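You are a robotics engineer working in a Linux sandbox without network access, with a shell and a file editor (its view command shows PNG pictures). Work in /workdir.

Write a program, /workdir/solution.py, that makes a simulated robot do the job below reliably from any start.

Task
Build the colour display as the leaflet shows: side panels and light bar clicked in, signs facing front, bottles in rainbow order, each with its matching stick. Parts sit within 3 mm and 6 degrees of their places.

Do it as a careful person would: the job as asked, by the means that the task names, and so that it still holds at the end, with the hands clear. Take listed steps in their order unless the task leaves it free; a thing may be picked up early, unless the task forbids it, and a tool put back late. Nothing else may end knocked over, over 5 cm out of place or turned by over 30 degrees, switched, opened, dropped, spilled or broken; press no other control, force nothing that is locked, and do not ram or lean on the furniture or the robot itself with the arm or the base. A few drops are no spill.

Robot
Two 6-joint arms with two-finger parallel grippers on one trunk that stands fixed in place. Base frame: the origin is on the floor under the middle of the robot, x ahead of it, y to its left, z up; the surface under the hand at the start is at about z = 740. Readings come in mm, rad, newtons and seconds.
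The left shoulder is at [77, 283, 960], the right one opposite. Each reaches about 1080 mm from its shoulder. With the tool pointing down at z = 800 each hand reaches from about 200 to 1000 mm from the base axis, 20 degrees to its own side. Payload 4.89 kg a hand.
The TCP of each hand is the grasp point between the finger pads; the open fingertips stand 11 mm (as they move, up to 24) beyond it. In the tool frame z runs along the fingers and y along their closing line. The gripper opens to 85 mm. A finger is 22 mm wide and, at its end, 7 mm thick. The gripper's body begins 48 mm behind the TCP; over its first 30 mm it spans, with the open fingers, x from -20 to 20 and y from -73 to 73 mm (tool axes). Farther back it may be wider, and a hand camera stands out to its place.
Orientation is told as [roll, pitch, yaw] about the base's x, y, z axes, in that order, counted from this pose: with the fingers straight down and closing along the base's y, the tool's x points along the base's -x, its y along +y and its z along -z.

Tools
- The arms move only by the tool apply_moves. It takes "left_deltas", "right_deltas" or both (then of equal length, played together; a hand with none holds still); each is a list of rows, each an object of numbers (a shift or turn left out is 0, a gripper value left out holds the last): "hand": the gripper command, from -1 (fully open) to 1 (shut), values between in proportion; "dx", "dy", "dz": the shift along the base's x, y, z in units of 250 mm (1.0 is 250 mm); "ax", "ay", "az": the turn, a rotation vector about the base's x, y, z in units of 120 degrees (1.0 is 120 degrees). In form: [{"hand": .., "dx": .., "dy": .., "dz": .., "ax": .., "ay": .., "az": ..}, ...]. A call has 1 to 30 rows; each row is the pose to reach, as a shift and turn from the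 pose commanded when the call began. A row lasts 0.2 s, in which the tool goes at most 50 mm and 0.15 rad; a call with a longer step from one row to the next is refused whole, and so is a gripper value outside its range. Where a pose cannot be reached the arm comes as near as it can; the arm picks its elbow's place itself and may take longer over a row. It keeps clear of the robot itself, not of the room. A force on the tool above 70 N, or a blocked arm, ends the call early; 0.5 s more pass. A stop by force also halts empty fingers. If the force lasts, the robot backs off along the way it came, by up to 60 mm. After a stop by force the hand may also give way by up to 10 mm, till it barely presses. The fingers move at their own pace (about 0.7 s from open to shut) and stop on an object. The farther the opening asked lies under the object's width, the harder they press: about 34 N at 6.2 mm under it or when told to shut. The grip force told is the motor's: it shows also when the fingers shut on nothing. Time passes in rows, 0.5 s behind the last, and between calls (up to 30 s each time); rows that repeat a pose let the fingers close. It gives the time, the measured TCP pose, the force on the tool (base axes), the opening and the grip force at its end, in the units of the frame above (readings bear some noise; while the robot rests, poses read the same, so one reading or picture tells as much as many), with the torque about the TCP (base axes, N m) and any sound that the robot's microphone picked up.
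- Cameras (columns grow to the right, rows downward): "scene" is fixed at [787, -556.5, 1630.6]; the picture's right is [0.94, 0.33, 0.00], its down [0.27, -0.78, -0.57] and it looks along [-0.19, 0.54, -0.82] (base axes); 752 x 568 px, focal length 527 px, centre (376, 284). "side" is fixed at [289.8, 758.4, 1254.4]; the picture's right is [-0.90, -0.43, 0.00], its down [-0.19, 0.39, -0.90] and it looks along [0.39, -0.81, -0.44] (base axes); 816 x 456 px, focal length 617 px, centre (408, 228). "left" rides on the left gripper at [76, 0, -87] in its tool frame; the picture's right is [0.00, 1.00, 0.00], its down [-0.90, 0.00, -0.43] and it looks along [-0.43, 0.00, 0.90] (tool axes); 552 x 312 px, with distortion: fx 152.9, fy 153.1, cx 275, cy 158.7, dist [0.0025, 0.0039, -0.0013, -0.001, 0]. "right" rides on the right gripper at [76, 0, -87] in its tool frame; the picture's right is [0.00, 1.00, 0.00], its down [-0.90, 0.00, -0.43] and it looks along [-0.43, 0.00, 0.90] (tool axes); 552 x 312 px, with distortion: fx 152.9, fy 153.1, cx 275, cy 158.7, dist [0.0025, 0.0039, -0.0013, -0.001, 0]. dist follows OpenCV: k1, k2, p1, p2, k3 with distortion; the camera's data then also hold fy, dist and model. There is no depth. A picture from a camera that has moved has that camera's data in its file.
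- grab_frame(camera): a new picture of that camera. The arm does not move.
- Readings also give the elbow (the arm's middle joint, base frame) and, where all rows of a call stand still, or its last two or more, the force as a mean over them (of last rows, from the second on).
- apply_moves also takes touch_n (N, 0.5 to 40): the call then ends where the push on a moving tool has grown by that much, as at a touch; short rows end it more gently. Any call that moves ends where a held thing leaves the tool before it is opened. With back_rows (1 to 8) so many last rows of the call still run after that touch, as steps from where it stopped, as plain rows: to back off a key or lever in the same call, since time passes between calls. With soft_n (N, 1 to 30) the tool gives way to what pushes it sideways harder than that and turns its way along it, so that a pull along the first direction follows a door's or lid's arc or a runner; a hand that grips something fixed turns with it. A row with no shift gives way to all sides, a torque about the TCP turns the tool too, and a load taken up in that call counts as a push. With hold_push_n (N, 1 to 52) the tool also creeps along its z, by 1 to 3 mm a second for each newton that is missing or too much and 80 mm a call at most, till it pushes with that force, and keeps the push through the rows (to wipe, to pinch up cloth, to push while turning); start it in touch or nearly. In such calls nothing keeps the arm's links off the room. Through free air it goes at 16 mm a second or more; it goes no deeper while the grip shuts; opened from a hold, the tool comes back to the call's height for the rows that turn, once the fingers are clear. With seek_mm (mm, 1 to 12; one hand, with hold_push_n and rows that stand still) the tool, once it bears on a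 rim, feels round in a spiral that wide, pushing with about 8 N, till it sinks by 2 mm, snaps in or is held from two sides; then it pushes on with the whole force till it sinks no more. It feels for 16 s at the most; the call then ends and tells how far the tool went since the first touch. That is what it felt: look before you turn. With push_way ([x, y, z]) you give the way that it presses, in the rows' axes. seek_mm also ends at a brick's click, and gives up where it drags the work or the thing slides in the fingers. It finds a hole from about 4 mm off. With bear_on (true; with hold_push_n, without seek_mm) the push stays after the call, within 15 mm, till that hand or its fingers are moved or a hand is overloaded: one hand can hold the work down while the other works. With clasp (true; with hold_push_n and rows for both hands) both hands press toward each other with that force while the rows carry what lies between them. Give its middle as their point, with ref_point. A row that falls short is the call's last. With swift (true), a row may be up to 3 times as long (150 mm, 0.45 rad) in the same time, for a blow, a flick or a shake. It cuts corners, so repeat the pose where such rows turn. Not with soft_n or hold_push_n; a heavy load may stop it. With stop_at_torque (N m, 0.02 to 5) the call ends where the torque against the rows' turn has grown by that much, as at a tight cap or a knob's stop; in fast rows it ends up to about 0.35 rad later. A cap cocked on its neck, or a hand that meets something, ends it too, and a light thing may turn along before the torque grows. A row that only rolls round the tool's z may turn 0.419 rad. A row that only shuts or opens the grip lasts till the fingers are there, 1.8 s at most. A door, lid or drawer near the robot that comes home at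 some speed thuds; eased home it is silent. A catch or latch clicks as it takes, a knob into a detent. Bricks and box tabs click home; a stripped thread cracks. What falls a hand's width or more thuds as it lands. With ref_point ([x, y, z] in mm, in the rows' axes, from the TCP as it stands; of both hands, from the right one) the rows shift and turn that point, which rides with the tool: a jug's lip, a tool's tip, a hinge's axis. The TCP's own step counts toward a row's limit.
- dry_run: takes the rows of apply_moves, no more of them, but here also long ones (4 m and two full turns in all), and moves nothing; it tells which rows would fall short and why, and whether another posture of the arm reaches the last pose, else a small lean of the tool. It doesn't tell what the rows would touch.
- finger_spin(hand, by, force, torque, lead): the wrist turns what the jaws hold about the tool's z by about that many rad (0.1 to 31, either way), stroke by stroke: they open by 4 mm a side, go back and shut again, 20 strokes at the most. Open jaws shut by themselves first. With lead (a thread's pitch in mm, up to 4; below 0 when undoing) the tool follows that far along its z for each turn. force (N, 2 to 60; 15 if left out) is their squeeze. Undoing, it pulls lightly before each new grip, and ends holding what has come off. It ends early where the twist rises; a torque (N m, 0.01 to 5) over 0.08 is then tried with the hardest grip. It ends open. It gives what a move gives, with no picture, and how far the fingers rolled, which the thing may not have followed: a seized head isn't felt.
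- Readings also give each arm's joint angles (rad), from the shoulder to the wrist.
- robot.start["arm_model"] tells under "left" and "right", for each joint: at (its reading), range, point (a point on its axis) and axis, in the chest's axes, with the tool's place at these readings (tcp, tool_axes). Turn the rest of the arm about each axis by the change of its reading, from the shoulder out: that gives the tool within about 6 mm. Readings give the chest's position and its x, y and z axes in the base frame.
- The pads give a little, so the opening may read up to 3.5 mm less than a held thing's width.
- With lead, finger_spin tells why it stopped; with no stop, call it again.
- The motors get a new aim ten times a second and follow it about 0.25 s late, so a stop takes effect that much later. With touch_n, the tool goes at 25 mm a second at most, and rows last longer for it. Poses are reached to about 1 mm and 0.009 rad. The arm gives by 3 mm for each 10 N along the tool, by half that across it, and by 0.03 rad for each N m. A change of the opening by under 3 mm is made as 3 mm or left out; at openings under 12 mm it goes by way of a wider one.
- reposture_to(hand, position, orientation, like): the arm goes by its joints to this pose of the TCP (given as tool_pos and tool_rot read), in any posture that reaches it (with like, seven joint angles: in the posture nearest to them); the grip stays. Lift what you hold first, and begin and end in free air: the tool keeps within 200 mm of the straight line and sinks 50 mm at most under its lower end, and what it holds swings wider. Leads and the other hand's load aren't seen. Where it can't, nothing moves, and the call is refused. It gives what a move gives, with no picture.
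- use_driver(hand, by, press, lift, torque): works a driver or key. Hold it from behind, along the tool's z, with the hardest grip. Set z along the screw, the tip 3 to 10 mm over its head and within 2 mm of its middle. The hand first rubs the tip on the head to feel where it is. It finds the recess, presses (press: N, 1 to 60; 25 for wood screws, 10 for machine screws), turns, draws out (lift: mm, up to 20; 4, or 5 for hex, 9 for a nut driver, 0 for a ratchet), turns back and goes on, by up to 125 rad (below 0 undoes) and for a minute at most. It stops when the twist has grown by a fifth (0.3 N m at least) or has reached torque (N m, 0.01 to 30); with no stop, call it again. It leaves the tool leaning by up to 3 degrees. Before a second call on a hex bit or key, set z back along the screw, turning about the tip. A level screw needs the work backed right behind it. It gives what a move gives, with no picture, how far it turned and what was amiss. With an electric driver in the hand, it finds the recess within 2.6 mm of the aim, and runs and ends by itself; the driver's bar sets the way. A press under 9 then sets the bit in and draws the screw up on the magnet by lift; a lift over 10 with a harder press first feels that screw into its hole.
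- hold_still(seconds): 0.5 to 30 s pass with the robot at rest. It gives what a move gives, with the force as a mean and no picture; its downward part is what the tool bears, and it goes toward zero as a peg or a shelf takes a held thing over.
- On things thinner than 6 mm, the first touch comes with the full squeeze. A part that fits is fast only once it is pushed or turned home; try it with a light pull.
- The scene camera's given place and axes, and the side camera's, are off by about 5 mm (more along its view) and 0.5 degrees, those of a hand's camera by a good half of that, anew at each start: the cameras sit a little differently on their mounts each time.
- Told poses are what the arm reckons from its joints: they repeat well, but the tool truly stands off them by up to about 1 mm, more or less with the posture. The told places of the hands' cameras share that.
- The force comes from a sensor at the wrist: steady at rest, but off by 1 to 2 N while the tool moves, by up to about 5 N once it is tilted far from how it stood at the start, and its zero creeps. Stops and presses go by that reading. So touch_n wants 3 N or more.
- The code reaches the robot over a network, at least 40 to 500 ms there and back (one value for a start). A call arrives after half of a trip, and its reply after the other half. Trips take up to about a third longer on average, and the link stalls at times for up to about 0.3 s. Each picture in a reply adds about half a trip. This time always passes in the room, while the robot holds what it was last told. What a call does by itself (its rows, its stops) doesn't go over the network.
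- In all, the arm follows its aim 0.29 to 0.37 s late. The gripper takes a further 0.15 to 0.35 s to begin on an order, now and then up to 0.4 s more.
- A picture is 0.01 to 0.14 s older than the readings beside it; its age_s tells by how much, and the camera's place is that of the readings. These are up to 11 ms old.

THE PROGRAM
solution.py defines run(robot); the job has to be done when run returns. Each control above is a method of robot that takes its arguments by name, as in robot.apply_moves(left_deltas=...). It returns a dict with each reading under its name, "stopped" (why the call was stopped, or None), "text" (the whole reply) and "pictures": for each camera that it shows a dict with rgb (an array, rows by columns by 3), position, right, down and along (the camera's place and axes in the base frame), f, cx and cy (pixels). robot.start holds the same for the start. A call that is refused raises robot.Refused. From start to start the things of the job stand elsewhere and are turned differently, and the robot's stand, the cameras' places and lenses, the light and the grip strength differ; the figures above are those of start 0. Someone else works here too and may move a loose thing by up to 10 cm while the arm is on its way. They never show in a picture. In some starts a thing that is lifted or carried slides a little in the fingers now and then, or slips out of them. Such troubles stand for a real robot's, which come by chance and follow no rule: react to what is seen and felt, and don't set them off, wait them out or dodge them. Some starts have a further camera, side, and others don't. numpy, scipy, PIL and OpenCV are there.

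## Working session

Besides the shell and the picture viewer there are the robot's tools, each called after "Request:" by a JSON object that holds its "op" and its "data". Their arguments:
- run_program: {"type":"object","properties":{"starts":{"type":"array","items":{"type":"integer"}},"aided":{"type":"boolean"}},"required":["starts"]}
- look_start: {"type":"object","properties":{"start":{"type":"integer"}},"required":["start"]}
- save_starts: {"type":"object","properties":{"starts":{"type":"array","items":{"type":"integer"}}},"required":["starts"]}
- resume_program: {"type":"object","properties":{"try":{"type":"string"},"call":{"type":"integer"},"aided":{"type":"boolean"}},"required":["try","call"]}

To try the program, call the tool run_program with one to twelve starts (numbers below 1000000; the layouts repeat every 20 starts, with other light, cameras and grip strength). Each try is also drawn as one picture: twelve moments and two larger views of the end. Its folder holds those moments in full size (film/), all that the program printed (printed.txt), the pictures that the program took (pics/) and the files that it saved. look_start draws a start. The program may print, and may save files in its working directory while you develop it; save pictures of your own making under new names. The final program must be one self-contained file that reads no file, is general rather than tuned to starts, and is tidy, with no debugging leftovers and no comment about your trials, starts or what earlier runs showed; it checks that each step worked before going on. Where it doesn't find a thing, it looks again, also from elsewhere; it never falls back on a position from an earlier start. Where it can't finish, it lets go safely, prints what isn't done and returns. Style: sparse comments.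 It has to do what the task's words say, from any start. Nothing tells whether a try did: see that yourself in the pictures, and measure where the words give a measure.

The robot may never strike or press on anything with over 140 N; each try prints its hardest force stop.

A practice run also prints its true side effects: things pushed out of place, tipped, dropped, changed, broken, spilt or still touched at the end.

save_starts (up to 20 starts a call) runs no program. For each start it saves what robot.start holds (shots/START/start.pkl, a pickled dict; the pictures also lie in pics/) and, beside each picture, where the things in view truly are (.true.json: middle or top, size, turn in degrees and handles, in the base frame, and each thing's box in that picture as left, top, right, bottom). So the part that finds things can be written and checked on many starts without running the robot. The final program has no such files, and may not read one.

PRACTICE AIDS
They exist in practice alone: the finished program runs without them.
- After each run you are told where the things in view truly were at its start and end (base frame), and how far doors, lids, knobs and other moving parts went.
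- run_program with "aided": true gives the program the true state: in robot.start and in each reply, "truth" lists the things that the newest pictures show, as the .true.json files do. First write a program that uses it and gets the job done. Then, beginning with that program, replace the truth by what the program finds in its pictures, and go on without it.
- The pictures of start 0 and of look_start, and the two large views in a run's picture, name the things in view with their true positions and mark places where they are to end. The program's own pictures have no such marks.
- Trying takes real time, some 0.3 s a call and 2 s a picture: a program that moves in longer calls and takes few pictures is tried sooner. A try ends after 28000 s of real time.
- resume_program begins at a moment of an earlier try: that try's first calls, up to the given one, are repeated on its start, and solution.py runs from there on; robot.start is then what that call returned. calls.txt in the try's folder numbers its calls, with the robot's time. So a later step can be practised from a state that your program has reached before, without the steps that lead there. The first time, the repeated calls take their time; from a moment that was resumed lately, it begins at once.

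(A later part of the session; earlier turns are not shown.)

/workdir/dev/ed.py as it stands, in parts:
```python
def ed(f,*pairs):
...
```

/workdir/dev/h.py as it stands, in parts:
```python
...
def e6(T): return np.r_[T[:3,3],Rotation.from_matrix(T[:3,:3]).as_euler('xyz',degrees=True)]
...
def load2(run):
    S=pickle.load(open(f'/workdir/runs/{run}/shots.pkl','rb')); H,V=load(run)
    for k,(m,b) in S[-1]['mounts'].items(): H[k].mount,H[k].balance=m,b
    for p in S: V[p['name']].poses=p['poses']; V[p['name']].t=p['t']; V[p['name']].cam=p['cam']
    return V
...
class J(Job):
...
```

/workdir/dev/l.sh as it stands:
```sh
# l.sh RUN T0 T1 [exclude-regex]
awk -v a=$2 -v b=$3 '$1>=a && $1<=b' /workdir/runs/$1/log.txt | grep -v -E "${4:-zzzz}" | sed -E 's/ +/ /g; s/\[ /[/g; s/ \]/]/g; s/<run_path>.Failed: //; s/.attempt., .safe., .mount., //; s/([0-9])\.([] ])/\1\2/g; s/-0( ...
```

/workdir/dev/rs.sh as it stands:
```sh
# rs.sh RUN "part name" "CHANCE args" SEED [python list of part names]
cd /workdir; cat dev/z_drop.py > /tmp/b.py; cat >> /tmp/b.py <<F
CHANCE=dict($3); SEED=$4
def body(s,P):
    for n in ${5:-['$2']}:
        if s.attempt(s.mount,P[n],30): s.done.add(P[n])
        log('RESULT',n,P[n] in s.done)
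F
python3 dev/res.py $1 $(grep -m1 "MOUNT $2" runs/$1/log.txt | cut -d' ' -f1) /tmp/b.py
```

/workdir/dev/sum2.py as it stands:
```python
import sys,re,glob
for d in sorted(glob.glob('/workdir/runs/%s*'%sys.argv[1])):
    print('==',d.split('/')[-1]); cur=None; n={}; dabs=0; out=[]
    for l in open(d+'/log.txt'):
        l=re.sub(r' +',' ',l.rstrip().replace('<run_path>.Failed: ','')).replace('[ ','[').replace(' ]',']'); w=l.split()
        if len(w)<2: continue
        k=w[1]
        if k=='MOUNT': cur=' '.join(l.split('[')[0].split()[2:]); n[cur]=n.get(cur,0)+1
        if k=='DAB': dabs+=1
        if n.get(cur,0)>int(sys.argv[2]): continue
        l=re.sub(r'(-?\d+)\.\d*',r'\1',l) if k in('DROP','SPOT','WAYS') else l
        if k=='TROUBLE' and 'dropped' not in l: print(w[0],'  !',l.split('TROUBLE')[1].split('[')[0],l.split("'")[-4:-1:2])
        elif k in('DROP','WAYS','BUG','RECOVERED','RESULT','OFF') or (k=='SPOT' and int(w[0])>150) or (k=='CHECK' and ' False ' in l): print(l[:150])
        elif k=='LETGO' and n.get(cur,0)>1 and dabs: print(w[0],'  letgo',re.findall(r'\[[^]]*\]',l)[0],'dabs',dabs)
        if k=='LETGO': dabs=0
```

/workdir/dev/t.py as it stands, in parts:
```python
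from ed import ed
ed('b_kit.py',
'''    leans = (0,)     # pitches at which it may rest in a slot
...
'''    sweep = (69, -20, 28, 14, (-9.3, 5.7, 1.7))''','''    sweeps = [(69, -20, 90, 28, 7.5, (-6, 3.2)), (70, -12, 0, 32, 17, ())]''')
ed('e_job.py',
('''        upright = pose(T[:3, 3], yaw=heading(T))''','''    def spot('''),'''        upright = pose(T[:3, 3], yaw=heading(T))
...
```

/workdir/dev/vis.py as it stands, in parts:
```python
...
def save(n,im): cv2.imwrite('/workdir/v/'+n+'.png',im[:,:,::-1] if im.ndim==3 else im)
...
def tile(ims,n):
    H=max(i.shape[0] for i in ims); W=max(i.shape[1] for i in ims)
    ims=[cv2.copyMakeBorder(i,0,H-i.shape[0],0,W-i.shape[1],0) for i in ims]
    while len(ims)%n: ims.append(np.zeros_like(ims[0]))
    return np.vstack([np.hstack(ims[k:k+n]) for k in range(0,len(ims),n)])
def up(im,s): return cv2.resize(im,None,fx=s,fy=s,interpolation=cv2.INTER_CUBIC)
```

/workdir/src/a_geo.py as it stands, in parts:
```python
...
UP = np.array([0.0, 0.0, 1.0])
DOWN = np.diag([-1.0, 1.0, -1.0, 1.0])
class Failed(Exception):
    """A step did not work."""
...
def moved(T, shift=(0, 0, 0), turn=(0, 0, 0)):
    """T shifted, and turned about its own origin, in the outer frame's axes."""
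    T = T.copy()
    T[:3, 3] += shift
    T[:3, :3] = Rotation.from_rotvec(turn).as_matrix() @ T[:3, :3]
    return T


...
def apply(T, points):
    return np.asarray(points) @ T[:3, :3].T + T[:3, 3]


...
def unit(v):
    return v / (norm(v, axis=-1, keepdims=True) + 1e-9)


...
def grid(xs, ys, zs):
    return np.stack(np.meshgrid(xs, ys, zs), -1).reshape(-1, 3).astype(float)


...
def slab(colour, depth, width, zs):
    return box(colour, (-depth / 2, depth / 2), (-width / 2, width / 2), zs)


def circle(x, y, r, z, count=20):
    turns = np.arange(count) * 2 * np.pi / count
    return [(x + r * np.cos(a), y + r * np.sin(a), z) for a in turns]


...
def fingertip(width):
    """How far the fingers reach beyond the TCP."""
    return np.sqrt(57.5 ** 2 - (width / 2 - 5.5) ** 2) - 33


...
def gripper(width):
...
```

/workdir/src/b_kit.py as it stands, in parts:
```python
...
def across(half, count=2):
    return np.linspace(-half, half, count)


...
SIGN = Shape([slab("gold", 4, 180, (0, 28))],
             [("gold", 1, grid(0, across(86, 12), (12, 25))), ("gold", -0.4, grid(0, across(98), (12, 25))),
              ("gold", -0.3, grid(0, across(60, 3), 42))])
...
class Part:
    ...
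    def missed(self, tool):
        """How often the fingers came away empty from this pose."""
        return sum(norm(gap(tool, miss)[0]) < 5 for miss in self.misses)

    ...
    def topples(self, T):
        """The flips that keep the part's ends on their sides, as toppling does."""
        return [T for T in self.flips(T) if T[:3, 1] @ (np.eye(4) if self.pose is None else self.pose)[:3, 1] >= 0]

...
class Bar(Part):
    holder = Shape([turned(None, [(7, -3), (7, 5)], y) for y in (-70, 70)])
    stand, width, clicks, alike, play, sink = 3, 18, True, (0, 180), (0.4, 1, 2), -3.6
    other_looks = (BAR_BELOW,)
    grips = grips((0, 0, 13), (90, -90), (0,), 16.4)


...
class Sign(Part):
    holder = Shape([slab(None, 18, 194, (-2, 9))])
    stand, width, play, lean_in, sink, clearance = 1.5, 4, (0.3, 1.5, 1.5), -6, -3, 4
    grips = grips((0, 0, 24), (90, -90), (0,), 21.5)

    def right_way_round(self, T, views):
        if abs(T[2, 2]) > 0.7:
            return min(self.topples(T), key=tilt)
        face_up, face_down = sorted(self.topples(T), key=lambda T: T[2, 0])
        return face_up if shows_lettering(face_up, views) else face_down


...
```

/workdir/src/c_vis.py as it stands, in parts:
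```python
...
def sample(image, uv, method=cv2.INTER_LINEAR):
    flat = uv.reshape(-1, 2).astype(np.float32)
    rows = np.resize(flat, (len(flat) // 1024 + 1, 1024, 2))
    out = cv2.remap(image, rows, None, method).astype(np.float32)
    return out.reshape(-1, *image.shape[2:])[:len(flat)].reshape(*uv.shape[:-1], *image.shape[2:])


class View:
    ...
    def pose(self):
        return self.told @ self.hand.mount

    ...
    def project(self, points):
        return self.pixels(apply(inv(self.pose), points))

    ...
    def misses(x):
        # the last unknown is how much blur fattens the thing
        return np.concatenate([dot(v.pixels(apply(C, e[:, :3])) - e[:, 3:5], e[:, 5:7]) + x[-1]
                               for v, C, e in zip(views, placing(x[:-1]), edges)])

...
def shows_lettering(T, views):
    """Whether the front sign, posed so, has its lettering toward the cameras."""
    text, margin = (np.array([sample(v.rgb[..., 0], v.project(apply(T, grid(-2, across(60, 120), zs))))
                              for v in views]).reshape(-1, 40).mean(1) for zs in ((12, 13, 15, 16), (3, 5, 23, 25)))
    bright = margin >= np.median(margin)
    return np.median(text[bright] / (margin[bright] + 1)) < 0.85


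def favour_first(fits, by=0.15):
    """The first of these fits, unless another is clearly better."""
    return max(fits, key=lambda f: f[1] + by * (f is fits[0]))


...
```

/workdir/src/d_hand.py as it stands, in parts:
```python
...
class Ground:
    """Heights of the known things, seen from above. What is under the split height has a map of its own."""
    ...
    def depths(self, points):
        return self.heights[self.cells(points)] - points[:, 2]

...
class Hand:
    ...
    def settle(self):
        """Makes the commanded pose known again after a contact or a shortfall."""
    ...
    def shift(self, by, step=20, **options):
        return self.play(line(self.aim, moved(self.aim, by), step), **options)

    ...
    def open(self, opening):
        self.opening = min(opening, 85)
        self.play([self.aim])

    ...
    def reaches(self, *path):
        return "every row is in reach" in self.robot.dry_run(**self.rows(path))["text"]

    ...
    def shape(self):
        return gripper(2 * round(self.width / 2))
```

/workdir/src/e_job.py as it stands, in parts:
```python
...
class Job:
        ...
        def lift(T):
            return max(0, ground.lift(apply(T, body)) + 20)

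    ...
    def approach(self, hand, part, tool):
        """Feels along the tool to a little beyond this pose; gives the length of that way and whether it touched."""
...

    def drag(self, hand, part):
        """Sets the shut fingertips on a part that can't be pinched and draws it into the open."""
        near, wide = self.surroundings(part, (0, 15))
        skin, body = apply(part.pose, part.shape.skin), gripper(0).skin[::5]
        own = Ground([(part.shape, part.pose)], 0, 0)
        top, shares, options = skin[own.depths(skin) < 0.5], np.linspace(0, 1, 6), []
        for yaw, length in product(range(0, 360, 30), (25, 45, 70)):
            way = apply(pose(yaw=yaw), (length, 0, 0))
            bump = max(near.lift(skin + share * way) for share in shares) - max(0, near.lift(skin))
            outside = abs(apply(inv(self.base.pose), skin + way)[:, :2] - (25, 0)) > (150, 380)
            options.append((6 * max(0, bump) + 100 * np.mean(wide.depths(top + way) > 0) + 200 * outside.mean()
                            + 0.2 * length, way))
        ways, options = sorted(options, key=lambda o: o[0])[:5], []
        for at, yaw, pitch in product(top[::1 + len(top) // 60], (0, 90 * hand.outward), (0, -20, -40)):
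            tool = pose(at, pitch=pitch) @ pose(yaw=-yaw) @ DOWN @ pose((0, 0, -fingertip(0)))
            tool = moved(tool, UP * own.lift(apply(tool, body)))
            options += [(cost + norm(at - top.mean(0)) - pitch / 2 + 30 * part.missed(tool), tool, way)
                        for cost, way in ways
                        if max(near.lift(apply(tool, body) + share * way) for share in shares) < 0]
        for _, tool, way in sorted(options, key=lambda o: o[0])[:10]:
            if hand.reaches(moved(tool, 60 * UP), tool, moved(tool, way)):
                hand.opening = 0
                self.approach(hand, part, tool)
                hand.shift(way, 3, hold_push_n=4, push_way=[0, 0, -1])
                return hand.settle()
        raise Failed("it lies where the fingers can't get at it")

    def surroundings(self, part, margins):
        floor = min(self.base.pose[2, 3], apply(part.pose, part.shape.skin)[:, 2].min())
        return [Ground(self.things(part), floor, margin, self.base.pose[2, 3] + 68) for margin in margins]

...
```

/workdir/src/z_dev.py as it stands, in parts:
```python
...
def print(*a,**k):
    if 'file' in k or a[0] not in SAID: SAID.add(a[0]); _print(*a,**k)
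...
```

View /workdir/runs/027_start35/film.png

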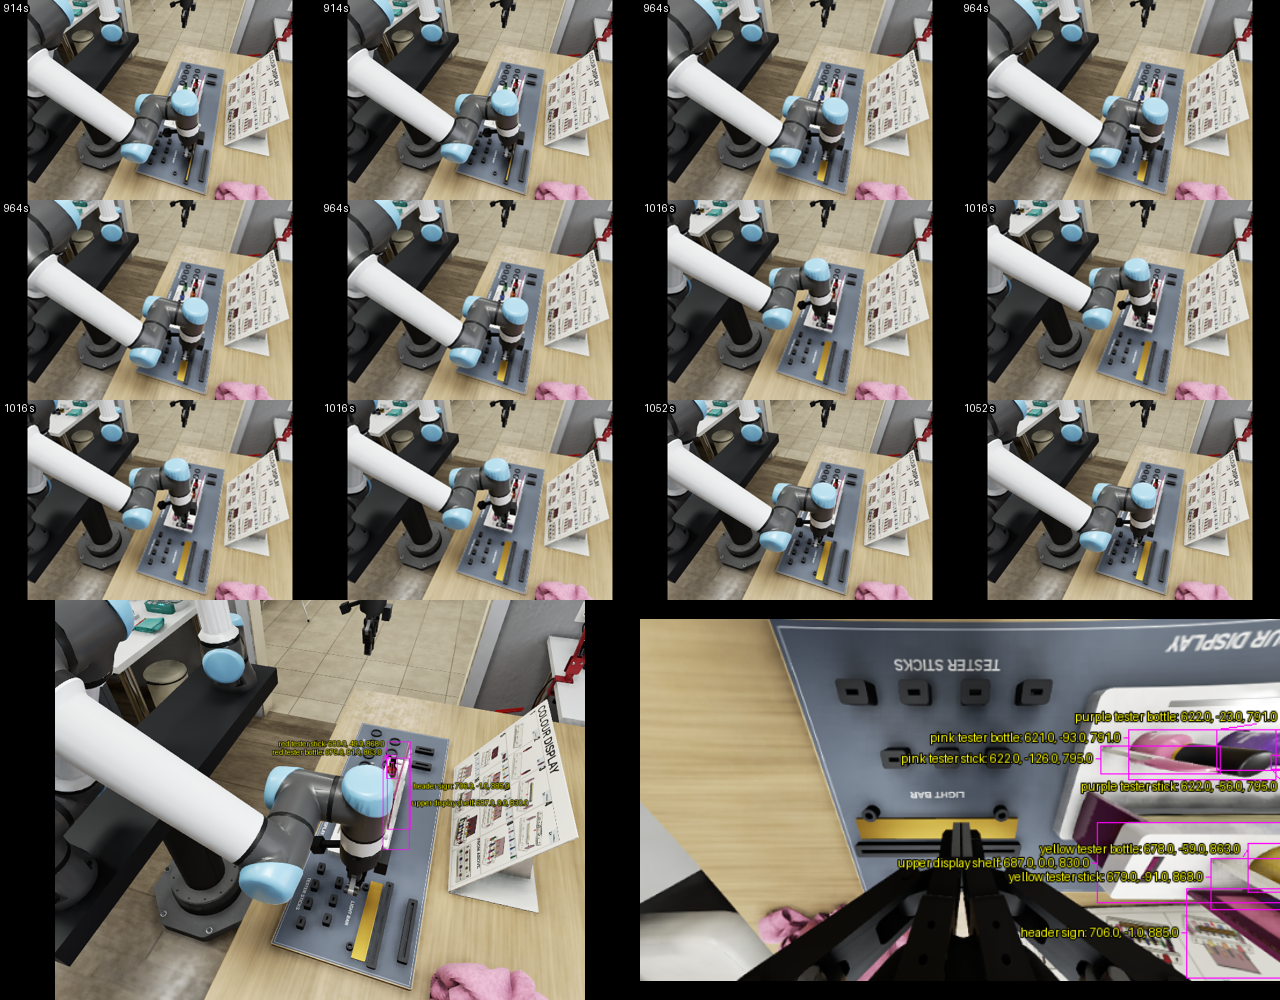

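```bash
cd /workdir && bash dev/l.sh 026_start35 0 9999 "fit |search" | head -30; cd dev; cat > t1.py <<'E'
from h import *
V=load2('026_start35')
print([(k,round(v.t),v.cam) for k,v in V.items()])
E
python3 t1.py
```

```text
914 SAYS left taken
914 SAYS right taken
916 MOUNT front sign [93.8 -276.8 1.4 -0.2 -4.6 -0.2]
929 GRIP right front sign 4.0 [92.3 -277.9 0.8 0 0.4 0.2] [-0.1 0 45.5 -0.4 0 90] 
935 DROP front sign [-12.1 -83 25.6 0 -6.1 0]
935 TROUBLE dropped ['mount', 'put', 'put', 'travel', 'follow']
937 MOUNT front sign [-12.1 -83 25.6 0 -6.1 0]
937 SEEK front sign
949 SPOT front sign False [-11.7 -83.2 25.7 0 -6.1 0] 
999 SPOT front sign True [-70.4 -12.5 2.4 -44.4 -89.8 43.7] 
1026 WAYS right [-96.9 -13.4 1.7 -98.2 89.9 -97.9] 0
1035 STOP right [0.3 -0.3 1.1] [0.24 -0.21 3.52]
1038 WAYS drag [-21.65 12.5 0] False [-102.9 7.2 27.6 0 -0.3 0.2] [1.1 -0.7 3.5]
1039 TROUBLE it had to be drawn to where there is more room ['mount', 'take', 'take_fallen']
1041 MOUNT front sign [-96.9 -13.4 1.7 -98.2 89.9 -97.9]
1041 SEEK front sign
1049 SPOT front sign True [-91.1 -0.4 1.3 70.4 -89.7 -70.2] 
1062 WAYS right [-118.9 -0.5 1.3 178.3 89.5 178.4] 507 63 w28 a0.0 [543 40 772 0 0 -90] [518 -19 891 45 0 0] [558 19 899 -45 0 0]
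1074 STOP right [0.1 0 0.9] [0.01 0.07 4.59]
1076 BUG File "solution.py", line 1515, in g if after: after(r,s,*a,**k) ~~~~~^^^^^^^^^^^^ TypeError: <lambda>() takes 5 positional arguments but 6 were given 
1076 TROUBLE BUG ['attempt', 'safe']
1081 LETGO front sign [-60.2 0.1 -6.2 178.3 89.5 177.9] [-0.2 -0.1 2.4] 
1085 MOUNT front sign [-119.2 0.1 1.8 178.3 89.5 177.9]
1085 SEEK front sign
1095 SPOT front sign True [-90.3 -0.8 1.5 47.1 -89.6 -47.1] 
1107 WAYS right [-118.5 -0.9 1.4 138.8 89.5 138.8] 490 61 w28 a0.0 [544 39 772 0 0 -90] [518 -18 891 45 0 0] [558 18 899 -45 0 0]
1118 STOP right [0.1 -0.2 1] [0.41 0.1 4.56]
1121 BUG File "solution.py", line 1515, in g if after: after(r,s,*a,**k) ~~~~~^^^^^^^^^^^^ TypeError: <lambda>() takes 5 positional arguments but 6 were given 
1121 TROUBLE BUG ['attempt', 'safe']
1126 LETGO front sign [-59.7 -0.8 -6.2 138.8 89.5 138.8] [0.4 0.5 1.9] 
[(0, 919, 'right'), (1, 923, 'right'), (2, 943, 'right'), (3, 946, 'right'), (4, 949, 'right'), (5, 964, 'left'), (6, 968, 'left'), (7, 972, 'left'), (8, 974, 'left'), (9, 977, 'left'), (10, 986, 'right'), (11, 990, 'right'), (12, 993, 'right'), (13, 996, 'right'), (14, 999, 'right'), (15, 1021, 'right'), (16, 1024, 'right'), (17, 1026, 'right'), (18, 1044, 'right'), (19, 1046, 'right'), (20, 1049, 'right'), (21, 1057, 'right'), (22, 1059, 'right'), (23, 1062, 'right'), (24, 1089, 'right'), (25, 1092, 'right'), (26, 1095, 'right'), (27, 1102, 'right'), (28, 1104, 'right'), (29, 1107, 'right')]
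```

```bash
cd /workdir/dev; cat > t1.py <<'E'
from h import *
V=load2('026_start35')
p=PARTS['front sign']; ims=[]
for grp in ((18,19,20),(21,22,23)):
    T=V[24].poses['front sign']
    for i in grp: ims.append(up(V[i].rgb[::-1,::-1].copy(),1))
    for name,TT in (('a',V[21].poses['front sign']),):
        p.pose=TT
        for F in p.topples(TT):
            views=[V[i] for i in grp]
            text, margin = (np.array([sample(v.rgb[..., 0], v.project(apply(F, grid(-2, across(60, 120), zs)))) for v in views]).reshape(-1, 40).mean(1) for zs in ((12, 13, 15, 16), (3, 5, 23, 25)))
            bright = margin >= np.median(margin)
            print(grp,e6(F),F[2,0],np.median(text[bright] / (margin[bright] + 1)))
save('a',tile(ims,3))
E
python3 t1.py
```

```text
(18, 19, 20) [556.64  -0.62 750.97  70.39 -89.71 -70.22] 0.999987021414796 0.9674024
(18, 19, 20) [528.64  -0.7  751.01 109.61  89.71 109.78] -0.999987021414796 0.9126272
(21, 22, 23) [556.64  -0.62 750.97  70.39 -89.71 -70.22] 0.999987021414796 0.8955164
(21, 22, 23) [528.64  -0.7  751.01 109.61  89.71 109.78] -0.999987021414796 0.81732064
```

View /workdir/v/a.png

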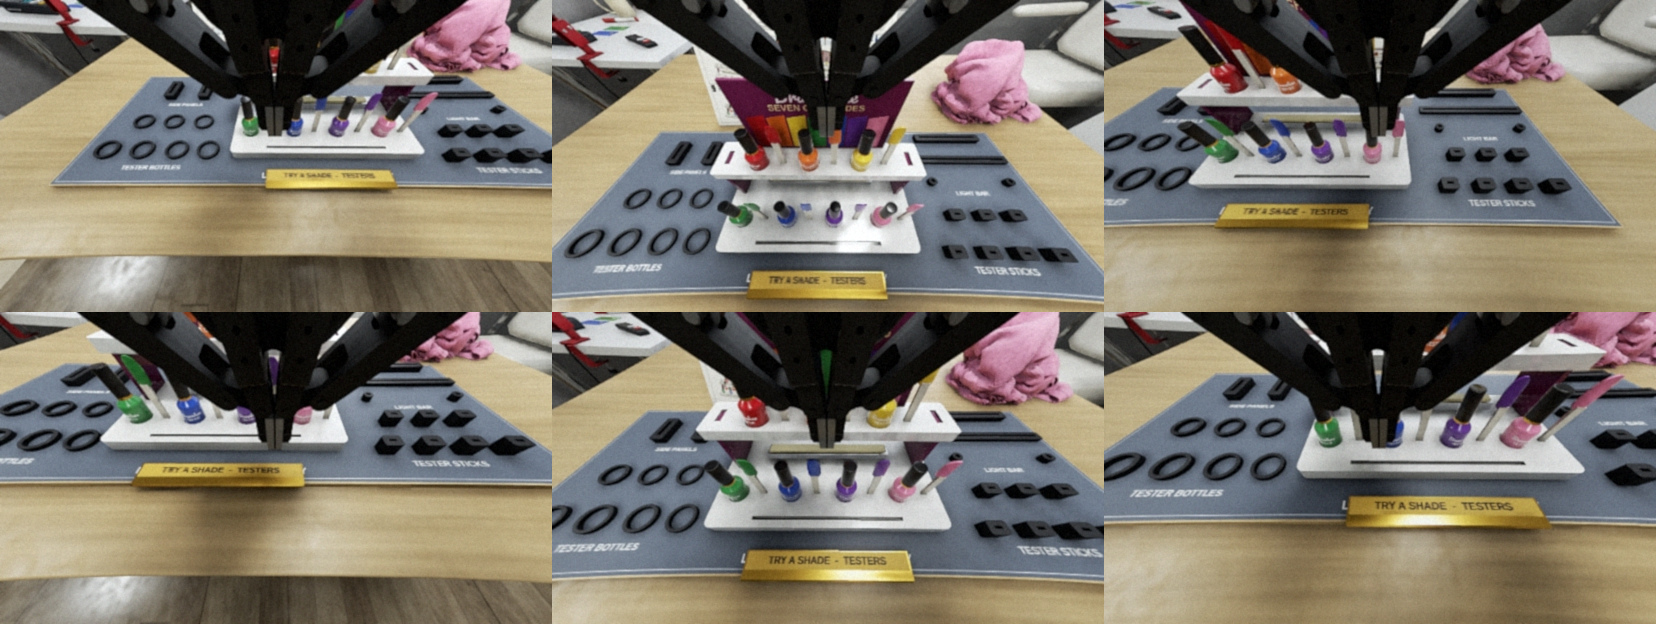

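```bash
cd /workdir/dev; cat > t1.py <<'E'
from h import *
ims=[]
for run,sets in (('026_start35',(((18,19,20),21),((21,22,23),21))),('027_start35',(((2,3,4),5),((5,6,7),5)))):
  V=load2(run); p=PARTS['front sign']
  for grp,k in sets:
    p.pose=V[k].poses['front sign']; F=sorted(p.topples(p.pose),key=lambda T:T[2,0])[0]
    for i in grp:
        v=V[i]; P=np.stack(np.meshgrid([-2],np.arange(95,-95,-.5),np.arange(32,-4,-.5),indexing='ij'),-1)[0].transpose(1,0,2)
        im=sample(v.rgb,v.project(apply(F,P))); ims.append(im.clip(0,255).astype(np.uint8))
        print(run,i,im[8:64:4,70:310,0].mean(1).round())
save('a',tile(ims,3))
E
python3 t1.py
```

```text
026_start35 18 [161. 207. 210. 183. 170. 168. 183. 205. 214. 219. 224. 228. 231. 222.]
026_start35 19 [123. 194. 186. 171. 137. 136. 143. 174. 186. 187. 194. 189. 192. 189.]
026_start35 20 [ 91. 150. 165. 144. 124. 124. 130. 156. 167. 151. 112. 113. 115. 111.]
026_start35 21 [127. 184. 189. 160. 138. 140. 151. 174. 174. 142. 108. 109. 113. 122.]
026_start35 22 [125. 191. 183. 159. 144. 138. 144. 174. 184. 188. 207. 205. 206. 205.]
026_start35 23 [126. 183. 185. 154. 146. 143. 149. 183. 186. 199. 209. 210. 212. 210.]
027_start35 2 [ 66. 130. 188. 218. 224. 223. 223. 222. 221. 219. 218. 217. 216. 211.]
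027_start35 3 [ 44. 125. 168. 174. 176. 176. 175. 175. 174. 175. 176. 177. 178. 179.]
027_start35 4 [ 51. 115. 168. 182. 182. 182. 182. 181. 180. 178. 177. 176. 175. 169.]
027_start35 5 [ 22.  96. 149. 157. 158. 158. 157. 154. 152. 149. 146. 144. 142. 140.]
027_start35 6 [ 65. 168. 183. 186. 187. 188. 188. 189. 189. 189. 189. 189. 189. 185.]
027_start35 7 [ 31. 124. 161. 171. 177. 181. 184. 189. 193. 196. 200. 203. 205. 208.]
```

View /workdir/v/a.png

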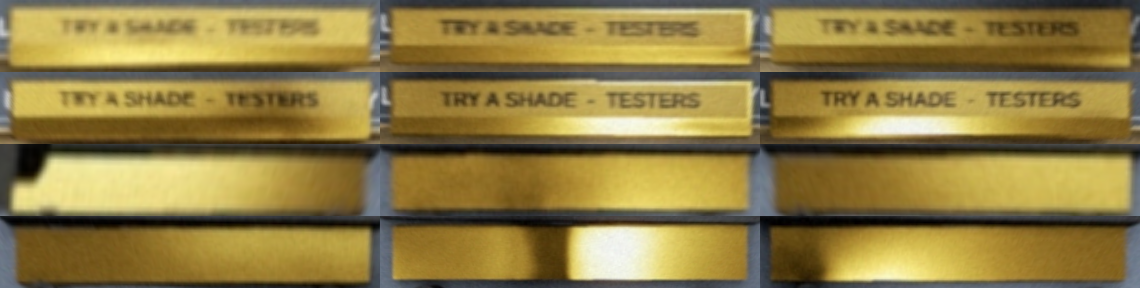

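```bash
cd /workdir; cat dev/ed.py; cat > /tmp/e.py <<'E'
import sys; sys.path.insert(0,'/workdir/dev')
from ed import ed
ed('c_vis', ('    text, margin = (np.array([sample(', '(margin[bright] + 1)) < 0.85\n'),
'''    under, text, over = (np.array([sample(v.rgb[..., 0], v.project(apply(T, grid(-2, across(60, 120), z + across(0.5)))))
                                   for v in views]).reshape(-1, 40).mean(1) for z in (12, 18, 23.5))
    return np.median(text / (np.minimum(under, over) + 1)) < 0.91
''')
E

```

```text
def ed(f,*pairs):
    p='/workdir/src/'+f; s=open(p).read()
    for a,b in zip(pairs[::2],pairs[1::2]):
        if isinstance(a,tuple):
            assert s.count(a[0])==1,(s.count(a[0]),a[0]); i=s.index(a[0]); j=s.index(a[1],i+1) if a[1] else len(s); s=s[:i]+b+s[j:]
        else:
            assert s.count(a)==1,(s.count(a),a); s=s.replace(a,b)
    open(p,'w').write(s)
```

```bash
cd /workdir; cat > /tmp/e.py <<'E'
import sys; sys.path.insert(0,'/workdir/dev')
from ed import ed
ed('c_vis.py', ('    text, margin = (np.array([sample(', '\n\ndef favour_first'),
'''    lines = [apply(T, grid(-2, across(60, 120), z)) for z in (12, 18, 23.5)]
    under, text, over = (np.reshape([sample(v.rgb[..., 0], v.project(points)) for v in views], (-1, 30)).mean(1)
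                         for points in lines)
    return np.median(text / (np.minimum(under, over) + 1)) < 0.91
''')
ed('e_job.py', ('    def drag(self, hand, part):', '    def surroundings'),
'''    def ways_to_drag(self, part):
        """Shifts that take the part past everything to where the fingers have room, each after its cost."""
        near, wide = self.surroundings(part, (0, 5))
        inner = np.maximum(part.size / 2 - 3, 0)
        core = apply(part.pose, np.clip(part.shape.skin[::3], part.middle - inner, part.middle + inner))
        pinches = [(apply(tool, gripper(2 * round(np.ptp(points[:, 1]) / 2) + 8).skin[::7]), lever)
                   for tool, points, lever, _ in list(part.pinches())[::3]]
        along, ways = unit(part.pose[:3, part.size.argmax()] * (1, 1, 0)), []
        for yaw, length in product(range(0, 360, 30), (25, 45, 70, 100)):
            way = apply(pose(yaw=yaw), length * along)
            bump = max(near.lift(core + share * way) for share in np.linspace(0, 1, 12)) - max(0, near.lift(core))
            tight = min((8 * max(0, wide.lift(body + way)) + 0.3 * lever for body, lever in pinches), default=0)
            outside = abs(apply(inv(self.base.pose), core + way)[:, :2] - (25, 0)) > (150, 390)
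            ways.append((40 * max(0, bump) + tight + 200 * outside.mean() + 0.2 * length
                         + 100 * part.missed(moved(part.pose, 25 * unit(way))), way))
        return sorted(ways, key=lambda w: w[0])

    def drag(self, hand, part):
        """Sets the shut fingertips on a part that can't be pinched and draws it into the open."""
        ground, own = self.surroundings(part, (0,))[0], Ground([(part.shape, part.pose)], 0, 0)
        skin, body = apply(part.pose, part.shape.skin), gripper(0).skin[::5]
        top, ways, options = skin[own.depths(skin) < 0.5], self.ways_to_drag(part)[:5], []
        for at, yaw, pitch in product(top[::1 + len(top) // 60], (0, 90 * hand.outward), (0, -20, -40)):
            tool = pose(at, pitch=pitch) @ pose(yaw=-yaw) @ DOWN @ pose((0, 0, -fingertip(0)))
            tool = moved(tool, UP * own.lift(apply(tool, body)))
            options += [(cost + norm(at - top.mean(0)) - pitch / 2 + 30 * part.missed(tool), tool, way)
                        for cost, way in ways
                        if max(ground.lift(apply(tool, body) + share * way) for share in np.linspace(0, 1, 8)) < 0]
        for _, tool, way in sorted(options, key=lambda o: o[0])[:10]:
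            if hand.reaches(moved(tool, 60 * UP), tool, moved(tool, way)):
                part.misses.append(moved(part.pose, 25 * unit(way)))
                hand.opening = 0
                self.approach(hand, part, tool)
                hand.shift(way, 3, hold_push_n=4, push_way=[0, 0, -1])
                return hand.settle()
        raise Failed("it lies where the fingers can't get at it")

''')
E
python3 /tmp/e.py; cd dev; cat > t1.py <<'E'
from h import *
for run,sets in (('026_start35',(((18,19,20),21),((21,22,23),21),(range(5,15),15))),('027_start35',(((2,3,4),5),((5,6,7),5)))):
  V=load2(run); p=PARTS['front sign']
  for grp,k in sets:
    p.pose=V[k].poses['front sign']; F=sorted(p.topples(p.pose),key=lambda T:T[2,0])[0]
    print(run,grp,shows_lettering(F,[V[i] for i in grp]))
V0=load2('023_start35'); j=J(V0,116); p.pose=V[11].poses['front sign']
t=time.time(); print([(round(c),w.round()) for c,w in j.ways_to_drag(p)[:6]],time.time()-t)
E
python3 t1.py
```

```text
026_start35 (18, 19, 20) True
026_start35 (21, 22, 23) True
026_start35 range(5, 15) True
027_start35 (2, 3, 4) False
027_start35 (5, 6, 7) False
[(35, array([-22.,  13.,   0.])), (35, array([-22., -12.,   0.])), (35, array([-25.,   0.,   0.])), (38, array([-22.,  39.,   0.])), (45, array([-39.,  23.,   0.])), (45, array([ -0., -25.,   0.]))] 0.43141841888427734
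```

```bash
cd /workdir/dev; cat >> t1.py <<'E'
B=inv(j.base.pose)
for sh,T in j.holders: print(e6(B@T).round(1), np.ptp(sh.skin,axis=0))
print(e6(B@p.pose))
inner = np.maximum(p.size / 2 - 3, 0)
core = apply(p.pose, np.clip(p.shape.skin[::3], p.middle - inner, p.middle + inner)); near=j.surroundings(p,(0,))[0]
d=near.depths(core); print(d.max(), apply(B,core[d>0]))
v=V[12]; im=up(v.rgb,3)
for sh,T in j.holders+[(SIGN,p.pose)]:
    for a in v.project(apply(T,np.concatenate([s.corners for s in sh.solids]))): cv2.circle(im,tuple(((a+.5)*3).astype(int)),1,(255,0,0),-1)
save('a',im[::-1,::-1].copy())
E
python3 t1.py | tail -32
```

```text
026_start35 (18, 19, 20) True
026_start35 (21, 22, 23) True
026_start35 range(5, 15) True
027_start35 (2, 3, 4) False
027_start35 (5, 6, 7) False
[(35, array([-22.,  13.,   0.])), (35, array([-22., -12.,   0.])), (35, array([-25.,   0.,   0.])), (38, array([-22.,  39.,   0.])), (45, array([-39.,  23.,   0.])), (45, array([ -0., -25.,   0.]))] 0.4404425621032715
[103.5 230.4   1.6  -0.3   0.2   0.2] [56. 22. 12.]
[103.  300.7   1.7   0.2   0.1   0.8] [56. 22. 12.]
[  44.1 -277.9    2.8    0.1   -2.5    0.4] [ 14. 154.   8.]
[ 148.7 -277.4    1.5    0.1    0.2    0.4] [ 18. 136.  13.]
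[  8.7 210.4  -0.    0.1  -0.1   0.2] [34. 34.  6.]
[-56.8 290.   -0.3   0.2   0.    0.2] [34. 34.  6.]
[  8.3 265.4  -0.1   0.3  -0.1   0.2] [34. 34.  6.]
[ -66.6 -333.4   -0.3   -0.2    0.4    0.6] [16. 22. 16.]
[ -17.3 -264.     0.2   -0.2    0.8    0.7] [16. 22. 16.]
[ -67.6 -195.3    0.    -0.1    0.4    0.5] [16. 22. 16.]
[-56.9 344.7  -0.6   0.   -0.3   0.2] [34. 34.  6.]
[  7.9 320.   -0.2   0.    0.    0.2] [34. 34.  6.]
[-56.2 185.1  -0.3   0.1  -0.2   0.2] [34. 34.  6.]
[-56.5 235.1  -0.6   0.2  -0.1   0.2] [34. 34.  6.]
[ -66.5 -287.3   -0.4   -0.1    0.3    1.8] [16. 22. 16.]
[ -17.5 -217.5   -0.3    0.6    0.5   -0.8] [16. 22. 16.]
[ -16.7 -310.1   -0.1   -0.     0.4    1. ] [16. 22. 16.]
[ -67.5 -241.    -0.2    0.1    0.8    1. ] [16. 22. 16.]
[  93.9 -276.9    1.4   -0.2   -4.6   -0.2] [ 18. 194.  11.]
[  78.31 -278.63    1.91   -5.76  -89.8     5.91]
5.861915216098737 [[  53.5  -351.43    2.03]
 [  53.49 -348.96    2.03]
 [  53.49 -346.5     2.03]
 [  53.49 -346.5     2.03]
 [  53.56 -349.77    2.03]
 [  53.56 -348.96    2.03]]
```

View /workdir/v/a.png

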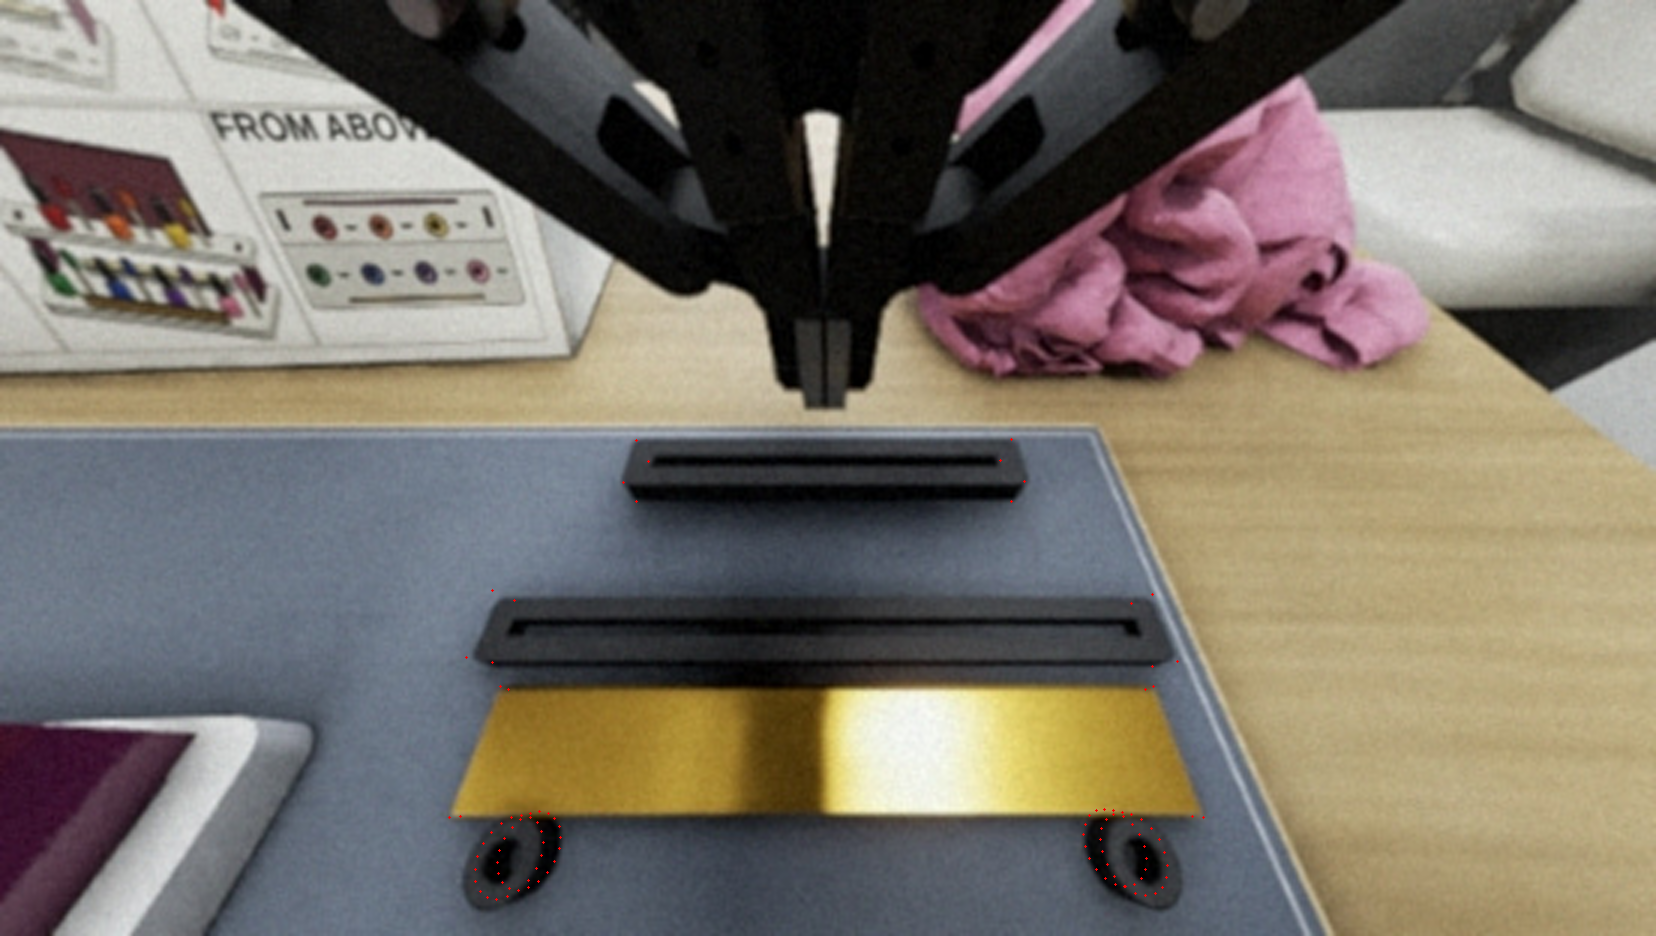

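```bash
cd /workdir; cat > /tmp/e.py <<'E'
import sys; sys.path.insert(0,'/workdir/dev')
from ed import ed
ed('e_job.py','inner = np.maximum(part.size / 2 - 3, 0)','inner = np.maximum(part.size / 2 - 5, 0)',
'''part.middle - inner, part.middle + inner))
''','''part.middle - inner, part.middle + inner))
        core = core[near.depths(core) <= max(0, np.median(near.depths(core)))]
''',' for share in np.linspace(0, 1, 12)) - max(0, near.lift(core))',' for share in np.linspace(0, 1, 12))')
ed('b_kit.py','[(7, -3), (7, 5)]','[(7, -3), (7, 8)]','slab(None, 18, 194, (-2, 9))','slab(None, 16, 190, (-2, 9))')
E
python3 /tmp/e.py; cd dev; python3 t1.py | sed -n 6p; cd ..;  bash dev/rs.sh 023_start35 "front sign" Sign=7 3
```

```text
[(42, array([ -0., -25.,   0.])), (54, array([ -0., -45.,   0.])), (67, array([ -0., -70.,   0.])), (78, array([  -0., -100.,    0.])), (100, array([ 0., 25.,  0.])), (104, array([ 0., 45.,  0.]))] 0.4181668758392334
1644 solution.py
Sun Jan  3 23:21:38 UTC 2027
shot 117 t 914.2 call ['529', '914.2', 's', 'grab_frame']
```

Request:
{"op": "resume_program", "data": {"try": "023_start35", "call": 529, "aided": true}}

```text
start 35: the program ran to its end; ended at 2076 s after 571 calls; force stops 0; side effects: none; picture: runs/028_start35/film.png
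truly, at the start (base frame, mm): upper display shelf middle [779.0, 0.0, 756.0], turned -90.0 degrees; header sign middle [795.0, -278.0, 809.0], turned -90.0 degrees; red tester bottle middle [657.0, 210.0, 784.0], turned -115.0 degrees; orange tester bottle middle [592.0, 290.0, 784.0], turned -78.0 degrees; yellow tester bottle middle [657.0, 265.0, 784.0], turned -91.0 degrees; red tester stick middle [580.0, -333.0, 788.0], turned -90.0 degrees; orange tester stick middle [630.0, -264.0, 788.0], turned -90.0 degrees; yellow tester stick middle [580.0, -195.0, 788.0], turned -90.0 degrees; green tester bottle middle [592.0, 345.0, 784.0], turned -104.0 degrees; blue tester bottle middle [657.0, 320.0, 784.0], turned -67.0 degrees; purple tester bottle middle [592.0, 185.0, 784.0], turned -80.0 degrees; pink tester bottle middle [592.0, 235.0, 784.0], turned -93.0 degrees; green tester stick middle [580.0, -287.0, 788.0], turned -90.0 degrees; blue tester stick middle [630.0, -218.0, 788.0], turned -90.0 degrees; purple tester stick middle [630.0, -310.0, 788.0], turned -90.0 degrees; pink tester stick middle [580.0, -241.0, 788.0], turned -90.0 degrees
truly, at the end (base frame, mm): upper display shelf middle [685.0, 0.0, 830.0], turned -91.0 degrees; header sign middle [704.0, -1.0, 885.0], turned -91.0 degrees; red tester bottle middle [677.0, 81.0, 863.0], turned -117.0 degrees; orange tester bottle middle [676.0, 12.0, 863.0], turned -78.0 degrees; yellow tester bottle middle [675.0, -59.0, 863.0], turned -92.0 degrees; red tester stick middle [680.0, 49.0, 867.0], turned -91.0 degrees; orange tester stick middle [680.0, -22.0, 867.0], turned -91.0 degrees; yellow tester stick middle [678.0, -91.0, 868.0], turned -91.0 degrees; green tester bottle middle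 [620.0, 117.0, 791.0], turned -104.0 degrees; blue tester bottle middle [619.0, 47.0, 791.0], turned -73.0 degrees; purple tester bottle middle [619.0, -23.0, 791.0], turned -78.0 degrees; pink tester bottle middle [618.0, -93.0, 791.0], turned -94.0 degrees; green tester stick middle [624.0, 85.0, 795.0], turned -90.0 degrees; blue tester stick middle [623.0, 14.0, 795.0], turned -90.0 degrees; purple tester stick middle [623.0, -56.0, 795.0], turned -90.0 degrees; pink tester stick middle [622.0, -126.0, 795.0], turned -90.0 degrees
front sign: dropped
front sign: it is out of reach
front sign: the fingers didn't get it
front sign: it had to be laid where there is more room
front sign: it isn't where it was
front sign: it left the fingers
The display is built.
```

```bash
cd /workdir; python3 dev/sum2.py 028 99 | cut -c1-150 | head -70
```

```text
== 028_start35
934 DROP front sign [-34 -123 24 -0 -4 0]
947 SPOT front sign True [-63 -192 21 -0 2 -0]
967 RECOVERED front sign
972 DROP front sign [23 -276 32 -0 -4 -0]
985 SPOT front sign True [96 -273 -4 -3 -15 -2]
1005 RECOVERED front sign
1010 DROP front sign [-19 -196 32 -0 -5 -0]
1022 SPOT front sign True [-27 -267 1 59 -89 -61]
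1035 WAYS right [-28 -267 1 -16 -89 14] 18 180 w28 a0 [603 -357 773 0 0 88] [493 -19 962 45 0 -0] [583 19 969 -45 0 0]
1089 RECOVERED front sign
1093 OFF left [737. -278.6 817.4 -4.2 -0.6 89.9] [-61.22 1.02 8.52] [-0. -0. 0.] [0.4 -0.8 0.]
1095 OFF left [737. -278.6 817.4 -4.2 -0.6 89.9] [-58.52 2.32 10.52] [-0. -0.01 0.] [0.4 -0.6 0.3]
1096   !  it is out of reach  ['follow', 'follow']
1098 OFF left [737. -277.5 826.2 -4.6 0.2 89.6] [-56.36 2.55 4.2] [0.01 -0. 0.01] [0.8 -0.4 0.6]
1100 OFF left [737. -277.5 826.2 -4.6 0.2 89.6] [-53.86 3.75 6.1] [0.01 -0. 0.01] [0.1 -0.5 -0.1]
1124 SPOT front sign True [30 -274 -0 -1 -79 -1]
1136 WAYS right [30 -274 2 -28 -89 25] 264 144 w28 a0 [667 -235 773 0 -0 87] [558 -19 880 45 0 0] [517 19 889 -45 0 0]
1150   !  the fingers didn't get it  ['pinch', 'close_on']
1162 SPOT front sign True [29 -275 0 -0 -77 -2]
1175 WAYS right [29 -275 1 -0 -83 -2] 100 204 w28 a0 [666 -240 776 7 -15 85] [558 -16 834 45 0 0] [517 16 846 -44 11 11]
1190   !  the fingers didn't get it  ['pinch', 'close_on']
1202 SPOT front sign True [25 -275 1 15 -89 -15]
1216 WAYS right [25 -274 2 -54 -89 54] 237 125 w28 a0 [659 -185 773 0 0 90] [582 -18 836 45 0 0] [492 18 844 -45 0 0]
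1270 RECOVERED front sign
1274 OFF left [737.1 -277.9 815.9 -4.2 0.1 89.9] [-55.99 1.3 8.01] [-0. -0. 0.] [0.9 -0.5 0.]
1277 OFF left [737.1 -277.9 815.9 -4.2 0.1 89.9] [-53.29 2.6 10.21] [-0.01 -0.01 0.] [0.7 -0.9 -0.3]
1278   !  it is out of reach  ['follow', 'follow']
1279 OFF left [737. -277.5 826.2 -4.6 0.2 89.6] [-51.66 3.15 2.7] [-0.01 -0. 0.01] [0.6 -0.9 -0.2]
1281 OFF left [737. -277.5 826.2 -4.6 0.2 89.6] [-49.16 4.35 4.8] [-0.01 -0. 0.01] [0.9 -1. -0.1]
1305 SPOT front sign True [35 -273 11 -77 -89 78]
1317 WAYS right [36 -274 12 179 -67 -179] 250 335 w27 a0 [673 -272 773 0 0 90] ASIDE
1334 WAYS aside [32 -280 13 179 -67 -179]
1334   !  it had to be laid where there is more room  ['take', 'take_fallen']
1355 SPOT front sign True [35 -280 14 -179 -60 179]
1368 WAYS right [35 -280 13 -179 -65 179] 250 586 w27 a0 [672 -284 773 0 0 -90] ASIDE
1385 WAYS aside [32 -280 14 -179 -65 179]
1385   !  it had to be laid where there is more room  ['take', 'take_fallen']
1405 SPOT front sign True [20 -278 1 0 3 0]
1425 RECOVERED front sign
1429 DROP front sign [-8 -244 32 -0 -4 -0]
1442 SPOT front sign True [13 -276 -14 2 -16 0]
1454   !  it isn't where it was  ['mount', 'take']
1467 SPOT front sign True [-6 -250 4 -178 83 -177]
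1480 WAYS right [-6 -249 1 -129 89 -128] 322 131 w28 a0 [654 -189 773 -0 15 -89] [505 -13 866 45 0 0] [570 13 885 -44 -11 -11]
1498   !  it left the fingers  ['play', 'read']
1510 SPOT front sign False [-90 -235 30 43 86 53]
1558 SPOT front sign True [-54 -245 1 -113 89 -113]
1583 WAYS right [-54 -245 2 180 85 -179] 99 173 w28 a0 [608 -168 773 -5 0 -90] [499 -19 962 45 0 -0] [576 19 969 -45 0 0]
1602   !  the fingers didn't get it  ['pinch', 'close_on']
1614 SPOT front sign True [-52 -245 1 -97 89 -97]
1628 WAYS right [-52 -244 1 -152 89 -152] 98 185 w28 a0 [603 -172 774 -0 15 -90] [497 -13 864 45 0 0] [574 13 886 -44 -11 -11]
1683 RECOVERED front sign
1687 OFF left [737.4 -279.2 814.3 4.2 0.5 -90.4] [-58.85 1.62 6.76] [-0.01 0. -0.] [0.5 -1.1 0.]
1689 OFF left [737.4 -279.2 814.3 4.2 0.5 -90.4] [-56.75 2.62 8.86] [-0.01 -0. -0.] [0.5 -1.2 0.5]
1690   !  it is out of reach  ['follow', 'follow']
1692 OFF left [737. -277.5 826.2 4.6 -0.2 -90.4] [-54.56 2.05 -0.3] [-0. 0. -0.] [0.3 -1.2 0.]
1694 OFF left [737. -277.5 826.2 4.6 -0.2 -90.4] [-52.36 3.15 2.8] [-0. 0. -0.] [0.2 -0.8 0.1]
1718 SPOT front sign True [36 -273 6 46 -85 -50]
1730 WAYS right [36 -272 8 87 -87 -92] 571 77 w28 a0 [668 -239 779 0 0 85] [552 -18 879 45 0 0] [518 18 886 -45 -2 -2]
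1790 RECOVERED front sign
1794 OFF left [737.3 -277.6 815.4 -4.2 -0.5 89.8] [-57.87 2. 7.32] [-0. -0. 0.] [-0.2 -0.9 0.2]
1796 OFF left [737.3 -277.6 815.4 -4.2 -0.5 89.8] [-55.17 3.4 9.12] [-0.01 -0. 0.] [-0.5 -1.2 0.1]
1797   !  it is out of reach  ['follow', 'follow']
1798 OFF left [737. -277.5 826.2 -4.6 0.2 89.6] [-52.76 4.45 1.1] [0. 0. 0.] [0.4 -0.5 -0.1]
1800 OFF left [737. -277.5 826.2 -4.6 0.2 89.6] [-50.76 5.75 4.] [0. 0. 0.] [0.1 -1.2 0.5]
1824 SPOT front sign True [36 -271 11 -97 -89 97]
1837 WAYS right [37 -271 12 179 -67 -179] 250 870 w27 a0 [670 -238 773 0 0 90] ASIDE
1854 WAYS aside [42 -299 13 179 -67 -179]
1854   !  it had to be laid where there is more room  ['take', 'take_fallen']
```

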